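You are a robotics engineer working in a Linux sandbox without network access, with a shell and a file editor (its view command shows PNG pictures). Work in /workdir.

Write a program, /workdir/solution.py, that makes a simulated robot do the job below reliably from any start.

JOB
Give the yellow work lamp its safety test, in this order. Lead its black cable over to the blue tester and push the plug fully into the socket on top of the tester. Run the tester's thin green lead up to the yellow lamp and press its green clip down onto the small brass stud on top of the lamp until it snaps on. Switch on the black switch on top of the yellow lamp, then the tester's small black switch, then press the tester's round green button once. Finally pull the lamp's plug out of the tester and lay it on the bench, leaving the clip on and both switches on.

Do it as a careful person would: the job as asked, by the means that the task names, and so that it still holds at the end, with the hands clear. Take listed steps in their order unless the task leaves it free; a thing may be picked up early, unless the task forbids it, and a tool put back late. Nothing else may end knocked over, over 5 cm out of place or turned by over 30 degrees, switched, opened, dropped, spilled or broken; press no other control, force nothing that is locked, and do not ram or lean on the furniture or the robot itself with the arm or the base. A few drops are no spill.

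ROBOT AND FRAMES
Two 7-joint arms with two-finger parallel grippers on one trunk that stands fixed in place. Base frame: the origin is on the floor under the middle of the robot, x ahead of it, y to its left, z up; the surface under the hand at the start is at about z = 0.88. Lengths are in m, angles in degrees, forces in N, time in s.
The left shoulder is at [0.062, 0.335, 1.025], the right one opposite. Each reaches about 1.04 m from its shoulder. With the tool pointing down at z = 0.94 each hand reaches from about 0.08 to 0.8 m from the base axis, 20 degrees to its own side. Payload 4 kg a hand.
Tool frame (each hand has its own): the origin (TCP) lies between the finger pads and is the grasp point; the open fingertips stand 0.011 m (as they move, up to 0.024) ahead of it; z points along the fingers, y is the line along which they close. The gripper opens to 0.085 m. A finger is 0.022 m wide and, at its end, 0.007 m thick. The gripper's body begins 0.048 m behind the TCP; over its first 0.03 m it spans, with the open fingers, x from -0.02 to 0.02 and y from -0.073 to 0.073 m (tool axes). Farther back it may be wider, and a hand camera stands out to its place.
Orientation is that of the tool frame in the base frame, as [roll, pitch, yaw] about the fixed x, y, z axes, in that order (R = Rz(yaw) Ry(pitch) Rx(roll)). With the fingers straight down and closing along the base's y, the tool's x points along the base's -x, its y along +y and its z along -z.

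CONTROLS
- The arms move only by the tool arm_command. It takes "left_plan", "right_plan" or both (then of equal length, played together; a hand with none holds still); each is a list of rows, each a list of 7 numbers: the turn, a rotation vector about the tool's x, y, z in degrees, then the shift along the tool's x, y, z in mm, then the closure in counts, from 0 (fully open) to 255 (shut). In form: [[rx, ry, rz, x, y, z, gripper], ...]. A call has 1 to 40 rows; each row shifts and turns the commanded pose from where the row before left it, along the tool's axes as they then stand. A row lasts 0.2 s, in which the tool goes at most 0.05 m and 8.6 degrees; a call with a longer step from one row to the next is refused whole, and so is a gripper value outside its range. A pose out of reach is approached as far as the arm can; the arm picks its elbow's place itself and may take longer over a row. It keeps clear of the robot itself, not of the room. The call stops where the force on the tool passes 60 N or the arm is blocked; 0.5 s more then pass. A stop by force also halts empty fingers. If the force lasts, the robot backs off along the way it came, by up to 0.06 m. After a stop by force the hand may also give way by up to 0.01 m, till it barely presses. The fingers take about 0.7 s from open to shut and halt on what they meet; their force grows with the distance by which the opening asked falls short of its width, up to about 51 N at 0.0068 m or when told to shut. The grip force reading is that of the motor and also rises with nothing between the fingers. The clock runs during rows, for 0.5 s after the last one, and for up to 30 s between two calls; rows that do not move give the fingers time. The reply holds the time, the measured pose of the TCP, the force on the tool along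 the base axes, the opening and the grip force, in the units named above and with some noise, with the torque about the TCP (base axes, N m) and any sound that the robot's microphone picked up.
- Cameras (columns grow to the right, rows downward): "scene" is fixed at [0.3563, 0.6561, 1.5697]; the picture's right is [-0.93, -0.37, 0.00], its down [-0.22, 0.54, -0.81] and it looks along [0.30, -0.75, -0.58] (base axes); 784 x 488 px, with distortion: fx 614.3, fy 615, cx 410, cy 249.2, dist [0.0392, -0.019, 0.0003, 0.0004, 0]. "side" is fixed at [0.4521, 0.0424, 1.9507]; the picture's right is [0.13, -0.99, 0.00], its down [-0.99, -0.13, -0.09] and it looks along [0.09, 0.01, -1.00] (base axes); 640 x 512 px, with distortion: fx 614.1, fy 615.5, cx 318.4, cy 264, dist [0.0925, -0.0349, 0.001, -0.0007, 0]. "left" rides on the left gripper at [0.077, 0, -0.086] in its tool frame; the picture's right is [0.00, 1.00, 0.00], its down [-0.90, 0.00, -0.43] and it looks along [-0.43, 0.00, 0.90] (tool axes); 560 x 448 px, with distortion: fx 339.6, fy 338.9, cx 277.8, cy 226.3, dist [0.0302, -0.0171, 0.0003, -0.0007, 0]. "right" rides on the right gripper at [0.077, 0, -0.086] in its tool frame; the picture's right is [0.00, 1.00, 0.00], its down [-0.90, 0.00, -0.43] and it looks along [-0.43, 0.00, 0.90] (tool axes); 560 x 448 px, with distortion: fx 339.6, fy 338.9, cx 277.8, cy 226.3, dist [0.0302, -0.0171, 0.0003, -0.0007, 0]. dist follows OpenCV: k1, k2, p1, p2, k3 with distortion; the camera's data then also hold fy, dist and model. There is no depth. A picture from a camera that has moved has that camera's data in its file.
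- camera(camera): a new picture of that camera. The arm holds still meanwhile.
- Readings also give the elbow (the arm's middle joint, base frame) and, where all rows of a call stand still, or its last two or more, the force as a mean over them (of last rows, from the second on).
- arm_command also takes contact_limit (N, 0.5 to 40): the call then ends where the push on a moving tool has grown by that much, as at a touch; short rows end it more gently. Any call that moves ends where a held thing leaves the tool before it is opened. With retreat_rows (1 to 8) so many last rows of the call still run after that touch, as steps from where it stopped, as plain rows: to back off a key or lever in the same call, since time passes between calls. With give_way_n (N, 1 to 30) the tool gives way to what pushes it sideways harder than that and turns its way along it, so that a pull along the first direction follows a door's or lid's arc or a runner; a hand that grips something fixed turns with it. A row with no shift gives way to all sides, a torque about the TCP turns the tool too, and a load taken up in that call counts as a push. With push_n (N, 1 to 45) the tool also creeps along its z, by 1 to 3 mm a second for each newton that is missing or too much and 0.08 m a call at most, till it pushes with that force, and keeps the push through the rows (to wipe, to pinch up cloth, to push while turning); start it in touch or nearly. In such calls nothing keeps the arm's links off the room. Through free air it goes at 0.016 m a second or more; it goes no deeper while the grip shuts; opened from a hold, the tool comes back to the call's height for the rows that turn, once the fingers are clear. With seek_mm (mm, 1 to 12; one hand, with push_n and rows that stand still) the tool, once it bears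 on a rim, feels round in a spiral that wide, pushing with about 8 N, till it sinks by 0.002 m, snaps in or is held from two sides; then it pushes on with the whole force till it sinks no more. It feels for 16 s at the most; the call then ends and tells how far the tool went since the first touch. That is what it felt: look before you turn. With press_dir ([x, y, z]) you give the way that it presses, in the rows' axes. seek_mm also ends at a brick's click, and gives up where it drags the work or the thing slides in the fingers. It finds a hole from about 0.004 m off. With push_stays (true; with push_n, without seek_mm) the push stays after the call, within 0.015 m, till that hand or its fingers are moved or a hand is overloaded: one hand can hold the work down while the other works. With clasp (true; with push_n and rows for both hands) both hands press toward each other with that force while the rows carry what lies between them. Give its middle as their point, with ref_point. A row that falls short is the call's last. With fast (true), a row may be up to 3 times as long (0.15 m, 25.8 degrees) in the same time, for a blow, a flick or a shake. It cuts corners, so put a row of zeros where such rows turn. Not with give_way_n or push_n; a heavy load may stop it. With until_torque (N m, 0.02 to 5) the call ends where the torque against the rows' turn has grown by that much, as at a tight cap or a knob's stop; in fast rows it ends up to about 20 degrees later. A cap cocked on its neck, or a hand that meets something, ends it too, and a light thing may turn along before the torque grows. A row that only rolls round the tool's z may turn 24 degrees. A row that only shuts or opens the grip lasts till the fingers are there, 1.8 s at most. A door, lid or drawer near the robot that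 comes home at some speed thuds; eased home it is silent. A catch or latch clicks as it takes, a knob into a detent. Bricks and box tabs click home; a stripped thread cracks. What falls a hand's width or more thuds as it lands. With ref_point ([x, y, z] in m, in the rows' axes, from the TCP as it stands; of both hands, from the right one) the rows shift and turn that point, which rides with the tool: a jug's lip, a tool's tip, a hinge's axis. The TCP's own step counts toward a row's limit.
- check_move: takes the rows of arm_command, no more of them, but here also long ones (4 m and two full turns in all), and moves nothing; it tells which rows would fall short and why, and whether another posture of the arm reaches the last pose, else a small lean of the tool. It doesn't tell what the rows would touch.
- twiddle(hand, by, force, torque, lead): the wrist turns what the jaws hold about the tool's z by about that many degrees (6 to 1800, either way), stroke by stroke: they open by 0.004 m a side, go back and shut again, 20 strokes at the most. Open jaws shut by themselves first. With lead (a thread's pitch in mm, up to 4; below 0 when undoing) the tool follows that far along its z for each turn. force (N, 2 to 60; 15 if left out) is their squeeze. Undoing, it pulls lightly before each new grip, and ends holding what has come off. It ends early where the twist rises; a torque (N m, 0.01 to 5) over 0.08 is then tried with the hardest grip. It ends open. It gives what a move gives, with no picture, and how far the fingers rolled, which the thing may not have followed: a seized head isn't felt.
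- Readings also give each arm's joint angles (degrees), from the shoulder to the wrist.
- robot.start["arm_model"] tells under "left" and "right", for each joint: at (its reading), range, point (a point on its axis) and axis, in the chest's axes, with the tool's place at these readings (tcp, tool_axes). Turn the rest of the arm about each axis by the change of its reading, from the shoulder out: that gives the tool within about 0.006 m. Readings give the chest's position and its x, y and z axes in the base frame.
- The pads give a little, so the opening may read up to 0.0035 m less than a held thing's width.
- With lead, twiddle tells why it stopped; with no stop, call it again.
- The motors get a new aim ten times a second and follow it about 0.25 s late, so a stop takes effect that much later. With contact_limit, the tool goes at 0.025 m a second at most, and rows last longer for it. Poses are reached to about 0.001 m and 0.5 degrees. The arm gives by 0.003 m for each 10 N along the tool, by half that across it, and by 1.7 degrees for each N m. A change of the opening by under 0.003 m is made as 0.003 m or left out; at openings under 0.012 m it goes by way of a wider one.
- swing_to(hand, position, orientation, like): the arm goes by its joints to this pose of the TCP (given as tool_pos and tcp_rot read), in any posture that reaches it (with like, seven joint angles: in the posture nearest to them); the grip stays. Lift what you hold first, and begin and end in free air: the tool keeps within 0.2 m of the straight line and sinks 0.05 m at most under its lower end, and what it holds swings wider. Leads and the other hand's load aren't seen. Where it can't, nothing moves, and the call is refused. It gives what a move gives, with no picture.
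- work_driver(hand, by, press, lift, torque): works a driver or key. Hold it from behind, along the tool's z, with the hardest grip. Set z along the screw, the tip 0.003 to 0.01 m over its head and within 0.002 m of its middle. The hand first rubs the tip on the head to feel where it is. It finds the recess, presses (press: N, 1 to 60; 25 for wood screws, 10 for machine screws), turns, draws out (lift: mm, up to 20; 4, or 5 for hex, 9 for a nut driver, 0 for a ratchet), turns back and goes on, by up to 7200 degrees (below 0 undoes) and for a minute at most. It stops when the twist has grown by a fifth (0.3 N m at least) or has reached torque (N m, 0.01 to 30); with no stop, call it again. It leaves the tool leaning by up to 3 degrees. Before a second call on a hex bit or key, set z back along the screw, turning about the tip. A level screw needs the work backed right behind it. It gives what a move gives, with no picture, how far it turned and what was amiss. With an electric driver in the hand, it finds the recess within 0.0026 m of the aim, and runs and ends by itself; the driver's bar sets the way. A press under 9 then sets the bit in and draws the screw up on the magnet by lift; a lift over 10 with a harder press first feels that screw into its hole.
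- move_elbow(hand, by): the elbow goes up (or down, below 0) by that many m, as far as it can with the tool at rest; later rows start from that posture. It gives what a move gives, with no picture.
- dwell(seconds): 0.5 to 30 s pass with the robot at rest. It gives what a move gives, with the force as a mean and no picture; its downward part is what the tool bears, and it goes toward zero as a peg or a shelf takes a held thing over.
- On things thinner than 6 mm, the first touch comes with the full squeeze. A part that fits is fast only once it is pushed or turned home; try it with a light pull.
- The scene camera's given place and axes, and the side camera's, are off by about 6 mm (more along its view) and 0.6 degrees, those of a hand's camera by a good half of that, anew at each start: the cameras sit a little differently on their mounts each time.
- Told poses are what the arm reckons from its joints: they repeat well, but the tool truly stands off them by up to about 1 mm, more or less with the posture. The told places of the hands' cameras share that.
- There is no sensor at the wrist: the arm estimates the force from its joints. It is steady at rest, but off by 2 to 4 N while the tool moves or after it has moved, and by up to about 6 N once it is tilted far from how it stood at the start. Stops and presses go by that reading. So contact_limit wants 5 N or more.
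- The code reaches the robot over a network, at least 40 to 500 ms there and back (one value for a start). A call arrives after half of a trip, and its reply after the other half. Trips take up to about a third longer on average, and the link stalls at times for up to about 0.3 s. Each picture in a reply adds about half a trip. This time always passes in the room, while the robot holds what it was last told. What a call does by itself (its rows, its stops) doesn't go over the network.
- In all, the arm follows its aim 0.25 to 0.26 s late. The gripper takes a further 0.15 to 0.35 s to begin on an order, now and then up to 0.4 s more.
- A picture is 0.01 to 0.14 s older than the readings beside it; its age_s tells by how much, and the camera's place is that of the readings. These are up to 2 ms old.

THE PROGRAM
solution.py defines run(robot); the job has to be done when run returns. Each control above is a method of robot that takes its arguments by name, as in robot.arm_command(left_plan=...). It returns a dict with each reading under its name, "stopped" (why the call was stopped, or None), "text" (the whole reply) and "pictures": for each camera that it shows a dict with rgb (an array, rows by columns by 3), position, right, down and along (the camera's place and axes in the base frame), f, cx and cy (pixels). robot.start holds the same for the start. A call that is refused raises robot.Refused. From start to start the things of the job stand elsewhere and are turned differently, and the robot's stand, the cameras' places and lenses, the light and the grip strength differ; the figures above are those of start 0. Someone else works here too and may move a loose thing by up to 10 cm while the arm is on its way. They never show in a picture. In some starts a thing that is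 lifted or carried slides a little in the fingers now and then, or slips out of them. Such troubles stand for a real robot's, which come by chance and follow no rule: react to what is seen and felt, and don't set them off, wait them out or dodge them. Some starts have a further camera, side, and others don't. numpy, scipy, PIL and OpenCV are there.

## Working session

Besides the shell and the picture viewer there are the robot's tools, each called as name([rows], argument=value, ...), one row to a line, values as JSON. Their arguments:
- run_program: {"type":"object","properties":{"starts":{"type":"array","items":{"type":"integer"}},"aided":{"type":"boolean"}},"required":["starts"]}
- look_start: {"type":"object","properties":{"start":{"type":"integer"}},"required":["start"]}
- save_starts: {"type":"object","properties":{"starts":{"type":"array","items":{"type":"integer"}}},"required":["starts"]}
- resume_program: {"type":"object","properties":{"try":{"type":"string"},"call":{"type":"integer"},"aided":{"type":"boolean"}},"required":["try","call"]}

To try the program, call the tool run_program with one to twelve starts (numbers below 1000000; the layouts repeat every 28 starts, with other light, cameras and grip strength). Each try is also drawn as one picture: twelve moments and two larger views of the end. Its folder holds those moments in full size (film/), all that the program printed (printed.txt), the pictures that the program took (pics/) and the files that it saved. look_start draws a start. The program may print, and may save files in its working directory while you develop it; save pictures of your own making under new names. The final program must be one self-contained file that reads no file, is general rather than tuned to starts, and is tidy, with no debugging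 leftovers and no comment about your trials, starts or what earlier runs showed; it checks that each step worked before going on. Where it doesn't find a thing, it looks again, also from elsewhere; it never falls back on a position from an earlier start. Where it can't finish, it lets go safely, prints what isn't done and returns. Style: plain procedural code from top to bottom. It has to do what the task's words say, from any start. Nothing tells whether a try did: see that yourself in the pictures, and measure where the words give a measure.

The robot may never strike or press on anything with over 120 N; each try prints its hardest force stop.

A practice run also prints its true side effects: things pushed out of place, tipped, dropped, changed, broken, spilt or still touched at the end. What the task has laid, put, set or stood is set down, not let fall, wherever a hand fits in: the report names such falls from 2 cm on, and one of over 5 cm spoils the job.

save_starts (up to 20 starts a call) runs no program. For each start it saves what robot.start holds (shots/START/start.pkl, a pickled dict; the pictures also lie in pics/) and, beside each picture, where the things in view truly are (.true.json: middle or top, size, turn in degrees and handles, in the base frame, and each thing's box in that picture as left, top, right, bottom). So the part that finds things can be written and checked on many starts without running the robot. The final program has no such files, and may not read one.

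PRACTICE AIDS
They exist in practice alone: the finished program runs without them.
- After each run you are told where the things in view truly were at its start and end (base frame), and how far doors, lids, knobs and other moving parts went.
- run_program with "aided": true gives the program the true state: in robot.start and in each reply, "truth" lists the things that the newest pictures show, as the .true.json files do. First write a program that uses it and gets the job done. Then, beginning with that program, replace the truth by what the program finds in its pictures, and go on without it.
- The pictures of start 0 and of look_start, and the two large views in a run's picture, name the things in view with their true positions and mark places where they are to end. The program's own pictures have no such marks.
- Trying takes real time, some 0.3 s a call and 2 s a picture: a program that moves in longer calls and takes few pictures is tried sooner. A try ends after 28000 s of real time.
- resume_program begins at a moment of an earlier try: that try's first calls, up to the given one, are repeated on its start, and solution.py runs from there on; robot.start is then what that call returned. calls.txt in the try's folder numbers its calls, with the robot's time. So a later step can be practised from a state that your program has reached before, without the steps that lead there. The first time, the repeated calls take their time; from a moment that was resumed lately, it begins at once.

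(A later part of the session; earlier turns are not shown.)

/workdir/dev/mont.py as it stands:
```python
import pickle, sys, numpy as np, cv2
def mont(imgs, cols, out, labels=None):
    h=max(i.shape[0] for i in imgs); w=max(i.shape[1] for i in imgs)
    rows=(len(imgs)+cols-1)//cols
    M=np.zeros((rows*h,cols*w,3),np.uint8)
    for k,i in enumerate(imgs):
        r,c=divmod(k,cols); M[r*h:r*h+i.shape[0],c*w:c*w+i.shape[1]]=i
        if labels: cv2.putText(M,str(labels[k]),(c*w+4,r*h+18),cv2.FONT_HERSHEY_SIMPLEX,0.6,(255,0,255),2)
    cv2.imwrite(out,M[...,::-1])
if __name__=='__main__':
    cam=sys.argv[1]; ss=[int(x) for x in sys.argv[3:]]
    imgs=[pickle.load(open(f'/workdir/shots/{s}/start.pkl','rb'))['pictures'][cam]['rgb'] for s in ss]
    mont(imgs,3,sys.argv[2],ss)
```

View /tmp/v/a.png

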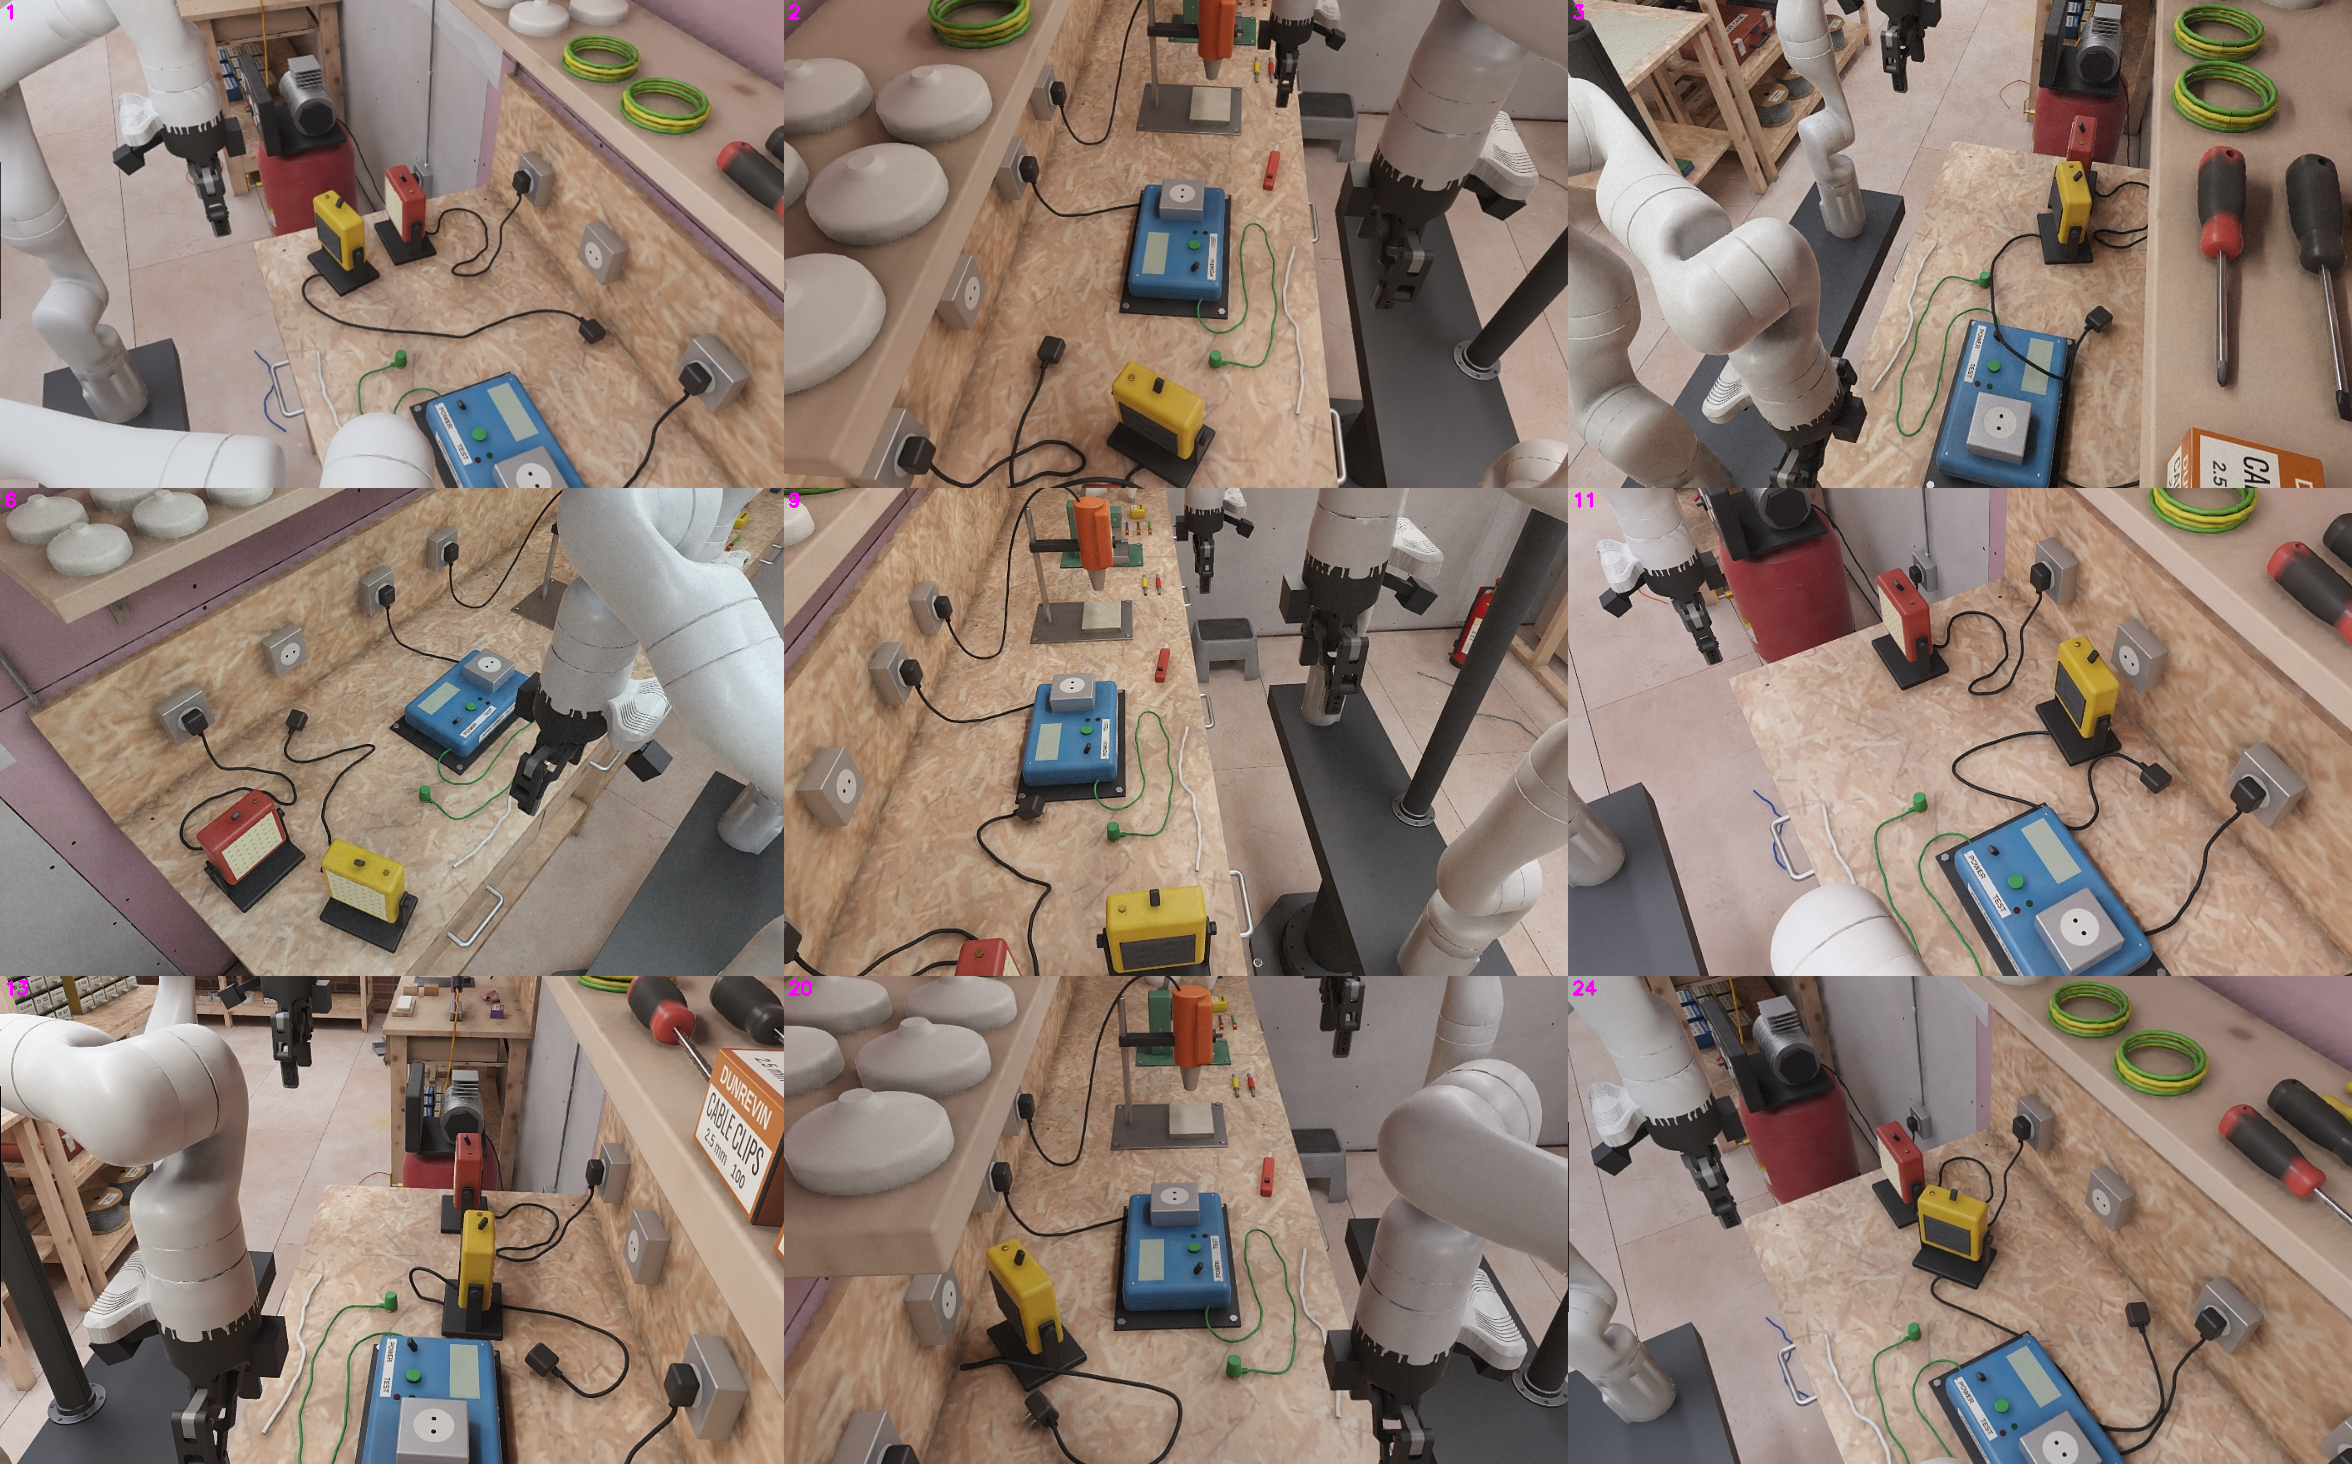

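```bash
cd /workdir; cat > dev/base.py <<'E'
import numpy as np, cv2, math
from scipy.spatial.transform import Rotation as Rot

def unit(v):
    v=np.asarray(v,float); return v/np.linalg.norm(v)
def rot(axis,deg):
    return Rot.from_rotvec(unit(axis)*math.radians(deg)).as_matrix()
def rpy_to_R(r): return Rot.from_euler('xyz',r,degrees=True).as_matrix()
def R_to_rpy(R): return [float(x) for x in Rot.from_matrix(R).as_euler('xyz',degrees=True)]
def tool_R(heading,tilt=0.0):
    """camera side (tool x) faces heading; fingers lean toward heading by tilt"""
    return rot([0,0,1],heading)@rot([0,1,0],-tilt)@np.diag([1.,-1.,-1.])
class S: pass
def pose(h): return np.array(S.r[h+'_tool_pos']),rpy_to_R(S.r[h+'_tcp_rot'])
def fk(h,q):
    m=S.model[h]; R=np.eye(3); t=np.zeros(3); pts=[]; axs=[]
    for i in range(7):
        p=np.array(m['point'][i]); a=np.array(m['axis'][i])
        pts.append(R@p+t); axs.append(R@a)
        Ri=rot(a,q[i]-m['at'][i]); t=t+R@(p-Ri@p); R=R@Ri
    c=S.chest
    return R@np.array(m['tcp'])+t+c, R@np.array(m['tool_axes']).T, np.array(pts)+c, np.array(axs)
def init(robot):
    S.robot=robot; S.r=robot.start; S.model=robot.start['arm_model']; S.chest=np.array(robot.start['chest position'])
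    S.grip={'left':0,'right':0}
def rows_to(h,p,R,grip=None,step=0.04,turn=7.0,frm=None):
    p0,R0=frm or pose(h)
    g=S.grip[h] if grip is None else grip
    rv=Rot.from_matrix(R0.T@R).as_rotvec()
    n=max(1,int(math.ceil(max(np.linalg.norm(p-p0)/step,np.degrees(np.linalg.norm(rv))/turn))))
    rows=[]
    for k in range(n):
        Rk=R0@Rot.from_rotvec(rv*k/n).as_matrix()
        rows.append([*map(float,np.degrees(rv/n)),*map(float,Rk.T@(p-p0)/n*1000),g])
    return rows
def move(h,p,R=None,grip=None,step=0.04,**kw):
    if R is None: R=pose(h)[1]
    rows=rows_to(h,np.array(p,float),R,grip,step)
    if grip is not None: S.grip[h]=grip
    for i in range(0,len(rows),40):
        S.r=S.robot.arm_command(**{h+'_plan':rows[i:i+40]},**kw)
        if S.r['stopped']: print('STOP',S.r['stopped']); break
    return S.r
def swing(h,p,R,like=None):
    kw={} if like is None else {'like':[float(x) for x in like]}
    S.r=S.robot.swing_to(hand=h,position=[float(x) for x in p],orientation=R_to_rpy(R),**kw)
    return S.r
def look(c):
    S.r=S.robot.camera(camera=c); return S.r['pictures'][c]
def thing(name):
    for t in S.truth:
        if t['name']==name: return t
E
cat dev/base.py > solution.py; cat >> solution.py <<'E'

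def run(robot):
    init(robot)
    S.truth=robot.start['truth']
    print(type(S.truth), str(S.truth)[:300])
    def rep(h):
        p,R=pose(h); q=S.r[h+'_joint angles']; pf,Rf,_,_=fk(h,q)
        print(h,S.r['time_s'],p,S.r[h+'_tcp_rot'],q,'fkerr',np.round(pf-p,4),np.round(np.degrees(Rot.from_matrix(Rf.T@R).magnitude()),2),'pics',list(S.r['pictures']),S.r['stopped'],S.r[h+'_wrist_force'])
    swing('left',[0.45,0.25,1.22],tool_R(-10,20)); rep('left'); print(S.r['text']); print(S.r.keys())
    look('left'); look('scene'); look('side')
    move('left',[0.58,0.25,1.14],tool_R(0,20)); rep('left'); print(S.r['text'])
    look('left')
    move('left',[0.60,0.25,1.10],tool_R(-60,10)); rep('left')
    look('left')
    move('left',[0.60,0.05,1.15],tool_R(-20,20)); rep('left')
    move('left',[0.78,0.07,1.05],tool_R(-20,40)); rep('left')
    look('left')
    move('left',[0.84,0.08,0.95],tool_R(-20,45)); rep('left')
    look('left');look('scene'); look('side')
    move('left',[0.55,0.05,1.15],tool_R(-20,20)); rep('left')
    move('left',[0.47,0.10,0.97],tool_R(-20,20)); rep('left')
    look('left')
    move('left',[0.40,0.25,1.2],tool_R(-20,20)); rep('left')
    swing('right',[0.5,-0.2,1.15],tool_R(10,20)); rep('right')
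    look('right')
    move('right',[0.57,-0.195,1.02],tool_R(0,20)); rep('right')
    look('right')
    move('right',[0.55,-0.06,1.0],tool_R(90,0)); rep('right')
    look('right');look('scene'); look('side')
E
```

```text
(no output)
```

run_program(starts=[0], aided=true)

```text
start 0: the program crashed; ended at 10 s after 4 calls; force stops 0; side effects: none; picture: runs/003_start0/film.png
truly, at the start (base frame, m): yellow task lamp plug middle [0.871, 0.069, 0.902], turned 174.0 degrees; test outlet on top of the appliance tester middle [0.6, -0.195, 0.958], turned 90.0 degrees; yellow task lamp middle [0.613, 0.248, 0.967], turned 11.0 degrees; yellow task lamp switch middle [0.614, 0.243, 1.06], turned to -0.0 degrees (shut 0.0, open 60.0); appliance tester power switch middle [0.565, -0.035, 0.95], turned to -0.0 degrees (shut 0.0, open 60.0); appliance tester test button middle [0.57, -0.09, 0.944], slid to -0.0 (shut 0.0, open 0.004); voltage pen switch middle [0.417, -0.333, 0.908], turned to -0.0 degrees (shut 0.0, open 60.0); voltage pen middle [0.407, -0.385, 0.891], turned 170.0 degrees; heat gun dial middle [0.505, -0.6, 1.095], turned to 0.0 degrees (shut 0.0, open 120.0); earth test lead middle [0.459, -0.034, 0.883]; electrician bench second drawer middle [0.526, -0.312, 0.762], slid to 0.0 (shut 0.0, open 0.34); white flex offcut middle [0.382, 0.025, 0.883]; green earth clip middle [0.52, 0.12, 0.897], turned -90.0 degrees; heat gun lead middle [0.762, -0.528, 1.041]
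truly, at the end (base frame, m): yellow task lamp plug middle [0.871, 0.069, 0.902], turned 174.0 degrees; test outlet on top of the appliance tester middle [0.6, -0.195, 0.958], turned 90.0 degrees; yellow task lamp middle [0.613, 0.248, 0.967], turned 11.0 degrees; yellow task lamp switch middle [0.614, 0.243, 1.06], turned to -0.0 degrees (shut 0.0, open 60.0); appliance tester power switch middle [0.565, -0.035, 0.95], turned to -0.0 degrees (shut 0.0, open 60.0); appliance tester test button middle [0.57, -0.09, 0.944], slid to -0.0 (shut 0.0, open 0.004); voltage pen switch middle [0.417, -0.333, 0.908], turned to -0.0 degrees (shut 0.0, open 60.0); voltage pen middle [0.407, -0.385, 0.891], turned 170.0 degrees; red task lamp switch middle [0.645, 0.43, 1.06], turned to -0.0 degrees (shut 0.0, open 60.0); green earth clip middle [0.52, 0.12, 0.897], turned -90.0 degrees; red task lamp middle [0.65, 0.43, 0.967], turned -90.0 degrees; ceiling rose middle [0.76, 0.21, 1.467], turned -88.0 degrees; earth test lead middle [0.459, -0.034, 0.883]; ceiling rose middle [0.76, 0.31, 1.467], turned -89.0 degrees; electrician bench second drawer middle [0.526, -0.312, 0.762], slid to 0.0 (shut 0.0, open 0.34); white flex offcut middle [0.382, 0.025, 0.883]
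truly, parts that move: yellow task lamp switch turns from 0 (shut) to 60 (open) degrees: -0 at the start, -0 to -0 on the way, -0 at the end; appliance tester power switch turns from 0 (shut) to 60 (open) degrees: -0 at the start, -0 to -0 on the way, -0 at the end; appliance tester test button slides from 0 (shut) to 4 (open) mm: -0 at the start, -0 to -0 on the way, -0 at the end; voltage pen switch turns from 0 (shut) to 60 (open) degrees: -0 at the start, -0 to -0 on the way, -0 at the end; heat gun dial turns from 0 (shut) to 120 (open) degrees: 0 at the start, 0 to 0 on the way, 0 at the end; electrician bench second drawer slides from 0 (shut) to 340 (open) mm: 0 at the start, 0 to 0 on the way, 0 at the end; red task lamp switch turns from 0 (shut) to 60 (open) degrees: -0 at the start, -0 to -0 on the way, -0 at the end
<class 'list'> [{'name': 'yellow task lamp plug', 'centre': [0.871, 0.069, 0.902], 'size': [0.036, 0.04, 0.045], 'yaw': 174.0, 'tilt': 15, 'foot_top_z': [0.875, 0.929]}, {'name': 'test outlet on top of the appliance tester', 'centre': [0.6, -0.195, 0.958], 'size': [0.084, 0.084, 0.035], 'yaw': 90.0, 'tilt': 0, 'fo
left 8.6 [0.4502 0.2498 1.2201] [-180.0, -20.2, -10.2] [16.4, -2.3, 4.3, 80.3, 0.8, 81.8, -1.9] fkerr [-0.0002 -0.0002  0.0001] 0.06 pics [] None [0.6, 0.4, -1.5]
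time_s: 8.6
left_tool_pos: [0.4502, 0.2498, 1.2201]
left_tcp_rot: [-180.0, -20.2, -10.2]
left_wrist_force: [0.6, 0.4, -1.5]
left_ft_torque: [-0.12, -0.11, -0.05]
left_width: 0.0853
left_grip_force: 0.1
left_joint angles: [16.4, -2.3, 4.3, 80.3, 0.8, 81.8, -1.9]
left_elbow: [0.0461, 0.34, 1.4449]
right_tool_pos: [0.3738, -0.3355, 1.1292]
right_tcp_rot: [179.9, 0.0, 180.0]
right_wrist_force: [0.2, 0.0, -0.1]
right_ft_torque: [0.07, 0.09, 0.12]
right_width: 0.0853
right_grip_force: 0.0
right_joint angles: [-107.8, -17.9, -80.0, 89.9, -17.8, 93.2, -152.7]
right_elbow: [0.0909, -0.1981, 1.423]
chest position: [-0.0002, -0.0002, 1.0249]
chest axes: [[1.0, 0.0, 0.0], [0.0, 1.0, 0.0], [0.0, 0.0, 1.0]]
dict_keys(['stopped', 'text', 'time_s', 'left_tool_pos', 'left_tcp_rot', 'left_wrist_force', 'left_ft_torque', 'left_width', 'left_grip_force', 'left_joint angles', 'left_elbow', 'right_tool_pos', 'right_tcp_rot', 'right_wrist_force', 'right_ft_torque', 'right_width', 'right_grip_force', 'right_joint angles', 'right_elbow', 'chest position', 'chest axes', 'truth', 'pictures'])
Traceback (most recent call last):
  File "solution.py", line 63, in run
    move('left',[0.58,0.25,1.14],tool_R(0,20)); rep('left'); print(S.r['text'])
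    ~~~~^^^^^^^^^^^^^^^^^^^^^^^^^^^^^^^^^^^^^^
  File "solution.py", line 38, in move
    rows=rows_to(h,np.array(p,float),R,grip,step)
  File "solution.py", line 27, in rows_to
    p0,R0=frm or pose(h)
                 ~~~~^^^
  File "solution.py", line 14, in pose
    def pose(h): return np.array(S.r[h+'_tool_pos']),rpy_to_R(S.r[h+'_tcp_rot'])
                                 ~~~^^^^^^^^^^^^^^^
KeyError: 'left_tool_pos'
```

```bash
cd /workdir; sed -i "s/    S.r=S.robot.camera(camera=c); return S.r\['pictures'\]\[c\]/    r=S.robot.camera(camera=c); S.cam=r; return r['pictures'][c]/" dev/base.py solution.py; sed -i "s/    look('left'); look('scene'); look('side')$/    look('left'); print(S.cam.keys(), S.cam['text']); look('scene'); look('side')/" solution.py; grep -n "S.cam" solution.py
```

```text
49:    r=S.robot.camera(camera=c); S.cam=r; return r['pictures'][c]
62:    look('left'); print(S.cam.keys(), S.cam['text']); look('scene'); look('side')
```

run_program(starts=[0], aided=true)

```text
start 0: the program ran to its end; ended at 44 s after 27 calls; force stops 0; side effects: none; picture: runs/004_start0/film.png
truly, at the start (base frame, m): yellow task lamp plug middle [0.871, 0.069, 0.902], turned 174.0 degrees; test outlet on top of the appliance tester middle [0.6, -0.195, 0.958], turned 90.0 degrees; yellow task lamp middle [0.613, 0.248, 0.967], turned 11.0 degrees; yellow task lamp switch middle [0.614, 0.243, 1.06], turned to -0.0 degrees (shut 0.0, open 60.0); appliance tester power switch middle [0.565, -0.035, 0.95], turned to -0.0 degrees (shut 0.0, open 60.0); appliance tester test button middle [0.57, -0.09, 0.944], slid to -0.0 (shut 0.0, open 0.004); voltage pen switch middle [0.417, -0.333, 0.908], turned to -0.0 degrees (shut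 0.0, open 60.0); voltage pen middle [0.407, -0.385, 0.891], turned 170.0 degrees; heat gun dial middle [0.505, -0.6, 1.095], turned to 0.0 degrees (shut 0.0, open 120.0); earth test lead middle [0.459, -0.034, 0.883]; electrician bench second drawer middle [0.526, -0.312, 0.762], slid to 0.0 (shut 0.0, open 0.34); white flex offcut middle [0.382, 0.025, 0.883]; green earth clip middle [0.52, 0.12, 0.897], turned -90.0 degrees; heat gun lead middle [0.762, -0.528, 1.041]
truly, at the end (base frame, m): yellow task lamp plug middle [0.871, 0.069, 0.902], turned 174.0 degrees; test outlet on top of the appliance tester middle [0.6, -0.195, 0.958], turned 90.0 degrees; yellow task lamp middle [0.613, 0.248, 0.967], turned 11.0 degrees; yellow task lamp switch middle [0.614, 0.243, 1.06], turned to -0.0 degrees (shut 0.0, open 60.0); appliance tester power switch middle [0.565, -0.035, 0.95], turned to -0.0 degrees (shut 0.0, open 60.0); appliance tester test button middle [0.57, -0.09, 0.944], slid to -0.0 (shut 0.0, open 0.004); earth test lead middle [0.459, -0.034, 0.883]; green earth clip middle [0.52, 0.12, 0.897], turned -90.0 degrees; white flex offcut middle [0.382, 0.025, 0.883]; appliance tester lead middle [0.807, -0.199, 0.917]; red task lamp switch middle [0.645, 0.43, 1.06], turned to -0.0 degrees (shut 0.0, open 60.0); electrician bench second drawer middle [0.526, -0.312, 0.762], slid to 0.0 (shut 0.0, open 0.34); appliance tester plug middle [0.891, -0.17, 1.04], turned -90.0 degrees; yellow task lamp lead middle [0.732, 0.22, 0.887]; voltage pen middle [0.407, -0.385, 0.891], turned 170.0 degrees; electrician bench first drawer middle [0.526, 0.209, 0.762], slid to 0.0 (shut 0.0, open 0.34)
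truly, parts that move: yellow task lamp switch turns from 0 (shut) to 60 (open) degrees: -0 at the start, -0 to -0 on the way, -0 at the end; appliance tester power switch turns from 0 (shut) to 60 (open) degrees: -0 at the start, -0 to -0 on the way, -0 at the end; appliance tester test button slides from 0 (shut) to 4 (open) mm: -0 at the start, -0 to -0 on the way, -0 at the end; voltage pen switch turns from 0 (shut) to 60 (open) degrees: -0 at the start, -0 to -0 on the way, -0 at the end; heat gun dial turns from 0 (shut) to 120 (open) degrees: 0 at the start, 0 to 0 on the way, 0 at the end; electrician bench second drawer slides from 0 (shut) to 340 (open) mm: 0 at the start, 0 to 0 on the way, 0 at the end; red task lamp switch turns from 0 (shut) to 60 (open) degrees: -0 at the start, -0 to -0 on the way, -0 at the end; electrician bench first drawer slides from 0 (shut) to 340 (open) mm: 0 at the start, 0 to 0 on the way, 0 at the end
rr [ 0.0002  0.0001 -0.0003] 0.05 pics [] None [0.8, 0.3, -1.2]
time_s: 11.3
left_tool_pos: [0.5795, 0.2502, 1.1399]
left_tcp_rot: [-179.8, -19.7, 0.0]
left_wrist_force: [0.8, 0.3, -1.2]
left_ft_torque: [-0.01, 0.08, -0.07]
left_width: 0.0853
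left_grip_force: 0.2
left_joint angles: [15.2, 14.9, 6.1, 75.2, 2.0, 70.6, -10.0]
left_elbow: [0.1661, 0.3069, 1.4309]
right_tool_pos: [0.3736, -0.3356, 1.1292]
right_tcp_rot: [179.9, 0.0, 180.0]
right_wrist_force: [0.0, -0.5, -0.3]
right_ft_torque: [0.12, -0.02, 0.1]
right_width: 0.0853
right_grip_force: 0.0
right_joint angles: [-107.8, -17.9, -80.0, 89.9, -17.8, 93.2, -152.7]
right_elbow: [0.0909, -0.1981, 1.423]
left joints allow a turn about the tool's z of: [200.0, -210.0]
chest position: [-0.0003, -0.0002, 1.0249]
chest axes: [[1.0, 0.0, 0.0001], [0.0, 1.0, 0.0], [-0.0001, 0.0, 1.0]]
left 14.2 [0.6003 0.2506 1.0996] [-179.9, -10.2, -59.9] [0.2, 28.5, -6.2, 60.0, -5.3, 85.6, 54.6] fkerr [-0.0002 -0.0006  0.0002] 0.09 pics [] None [0.2, 1.5, -1.0]
left 16.6 [0.6008 0.0496 1.1497] [-179.9, -19.9, -19.8] [29.9, 27.3, 1.9, 55.0, 2.2, 78.1, -8.7] fkerr [-0.0008 -0.0002 -0.0001] 0.07 pics [] None [0.7, 0.9, -2.0]
left 18.6 [0.7791 0.07   1.0494] [179.7, -39.9, -20.1] [19.4, 38.1, -0.3, 64.6, -0.8, 37.4, 1.1] fkerr [-0.0003 -0.0009  0.0001] 0.04 pics [] None [1.7, -0.6, -2.1]
left 20.4 [0.8399 0.08   0.9508] [-179.9, -44.8, -19.9] [15.8, 48.7, -2.4, 66.2, -1.4, 20.4, 4.5] fkerr [-0.0007 -0.0009  0.0003] 0.18 pics [] None [1.0, 0.1, -2.9]
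left 24.1 [0.5484 0.0513 1.1492] [179.9, -20.7, -20.2] [32.9, 19.6, 1.9, 67.2, 3.3, 72.9, -11.5] fkerr [ 0.0005 -0.     -0.0001] 0.08 pics [] None [0.6, 0.3, -1.6]
left 26.1 [0.4696 0.0998 0.9703] [179.9, -19.7, -19.8] [32.8, 14.2, 1.3, 108.7, 5.8, 37.9, -15.8] fkerr [ 0.     -0.0003  0.0002] 0.04 pics [] None [0.8, 0.3, -2.9]
left 28.9 [0.4001 0.2503 1.2015] [-179.9, -20.0, -20.0] [26.0, -9.6, 12.3, 89.8, -0.1, 79.7, 6.4] fkerr [-0.0004 -0.0002  0.0002] 0.07 pics [] None [0.9, 0.8, -1.4]
right 37.0 [ 0.4999 -0.1999  1.1505] [180.0, -20.2, 10.0] [4.4, 5.8, -15.7, 84.9, 5.3, 69.5, -10.8] fkerr [ 0.0001 -0.0002  0.0005] 0.16 pics [] None [-0.1, -0.1, 0.9]
right 39.1 [ 0.5698 -0.195   1.0187] [-179.8, -19.8, 0.3] [9.1, 19.1, -12.3, 92.5, 13.5, 50.7, -26.7] fkerr [-0.0007 -0.0001  0.0001] 0.04 pics [] None [-2.0, 0.0, 1.4]
right 43.0 [ 0.5511 -0.0601  1.0006] [-179.8, 0.1, 90.0] [13.4, 40.5, -32.7, 62.0, 20.7, 83.1, 47.8] fkerr [-0.0005 -0.0005 -0.0002] 0.13 pics [] None [-0.4, -1.3, -0.1]
```

```bash
cd /workdir; ls runs/004_start0 runs/004_start0/*/; cat runs/004_start0/calls.txt | cut -c1-200; sed -n 22,32p runs/004_start0/printed.txt | cut -c1-600; cat > dev/pm.py <<'E'
import sys,glob,cv2,os
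sys.path.insert(0,'/workdir/dev')
from mont import mont
d=sys.argv[1]; pats=sys.argv[3:] or ['*']
fs=sorted(set(f for p in pats for f in glob.glob(f'{d}/pics/{p}.png')))
cols=3 if len(fs)>4 else 2
if len(fs)>9: cols=4
mont([cv2.imread(f)[...,::-1] for f in fs],cols,sys.argv[2],[os.path.basename(f) for f in fs])
E
python3 dev/pm.py runs/004_start0 /tmp/v/a.png '*left' '*right'; python3 dev/pm.py runs/004_start0 /tmp/v/b.png '*scene' '*side'
```

```text
runs/004_start0:
calls.txt
film
film.png
pics
printed.txt
solution.py

runs/004_start0/film/:
00_0s.png
01_9s.png
02_9s.png
03_14s.png
04_20s.png
05_21s.png
06_21s.png
07_26s.png
08_37s.png
09_43s.png
10_44s.png
11_44s.png

runs/004_start0/pics/:
000_left.json
000_left.png
000_right.json
000_right.png
000_scene.json
000_scene.png
000_side.json
000_side.png
003_left.json
003_left.png
004_scene.json
004_scene.png
005_side.json
005_side.png
007_left.json
007_left.png
010_left.json
010_left.png
013_left.json
013_left.png
016_left.json
016_left.png
017_scene.json
017_scene.png
018_side.json
018_side.png
021_left.json
021_left.png
026_right.json
026_right.png
028_right.json
028_right.png
031_right.json
031_right.png
032_scene.json
032_scene.png
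033_side.json
033_side.png
1 8.6 s swing_to
2 8.8 s camera
3 9.2 s camera
4 9.6 s camera
5 11.3 s arm_command
6 11.6 s camera
7 14.2 s arm_command
8 14.5 s camera
9 16.6 s arm_command
10 18.6 s arm_command
11 18.9 s camera
12 20.4 s arm_command
13 20.7 s camera
14 21.1 s camera
15 21.4 s camera
16 24.1 s arm_command
17 26.1 s arm_command
18 26.3 s camera
19 28.9 s arm_command
20 37.0 s swing_to
21 37.2 s camera
22 39.1 s arm_command
23 39.3 s camera
24 43.0 s arm_command
25 43.3 s camera
26 43.6 s camera
27 44.0 s camera
dict_keys(['stopped', 'text', 'time_s', 'left_tool_pos', 'left_tcp_rot', 'left_wrist_force', 'left_ft_torque', 'left_width', 'left_grip_force', 'left_joint angles', 'left_elbow', 'right_tool_pos', 'right_tcp_rot', 'right_wrist_force', 'right_ft_torque', 'right_width', 'right_grip_force', 'right_joint angles', 'right_elbow', 'chest position', 'chest axes', 'truth', 'pictures'])
dict_keys(['stopped', 'text', 'taken', 'truth', 'pictures']) taken
left 11.3 [0.5795 0.2502 1.1399] [-179.8, -19.7, 0.0] [15.2, 14.9, 6.1, 75.2, 2.0, 70.6, -10.0] fkerr [ 0.0002  0.0001 -0.0003] 0.05 pics [] None [0.8, 0.3, -1.2]
time_s: 11.3
left_tool_pos: [0.5795, 0.2502, 1.1399]
left_tcp_rot: [-179.8, -19.7, 0.0]
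left_wrist_force: [0.8, 0.3, -1.2]
left_ft_torque: [-0.01, 0.08, -0.07]
left_width: 0.0853
left_grip_force: 0.2
left_joint angles: [15.2, 14.9, 6.1, 75.2, 2.0, 70.6, -10.0]
```

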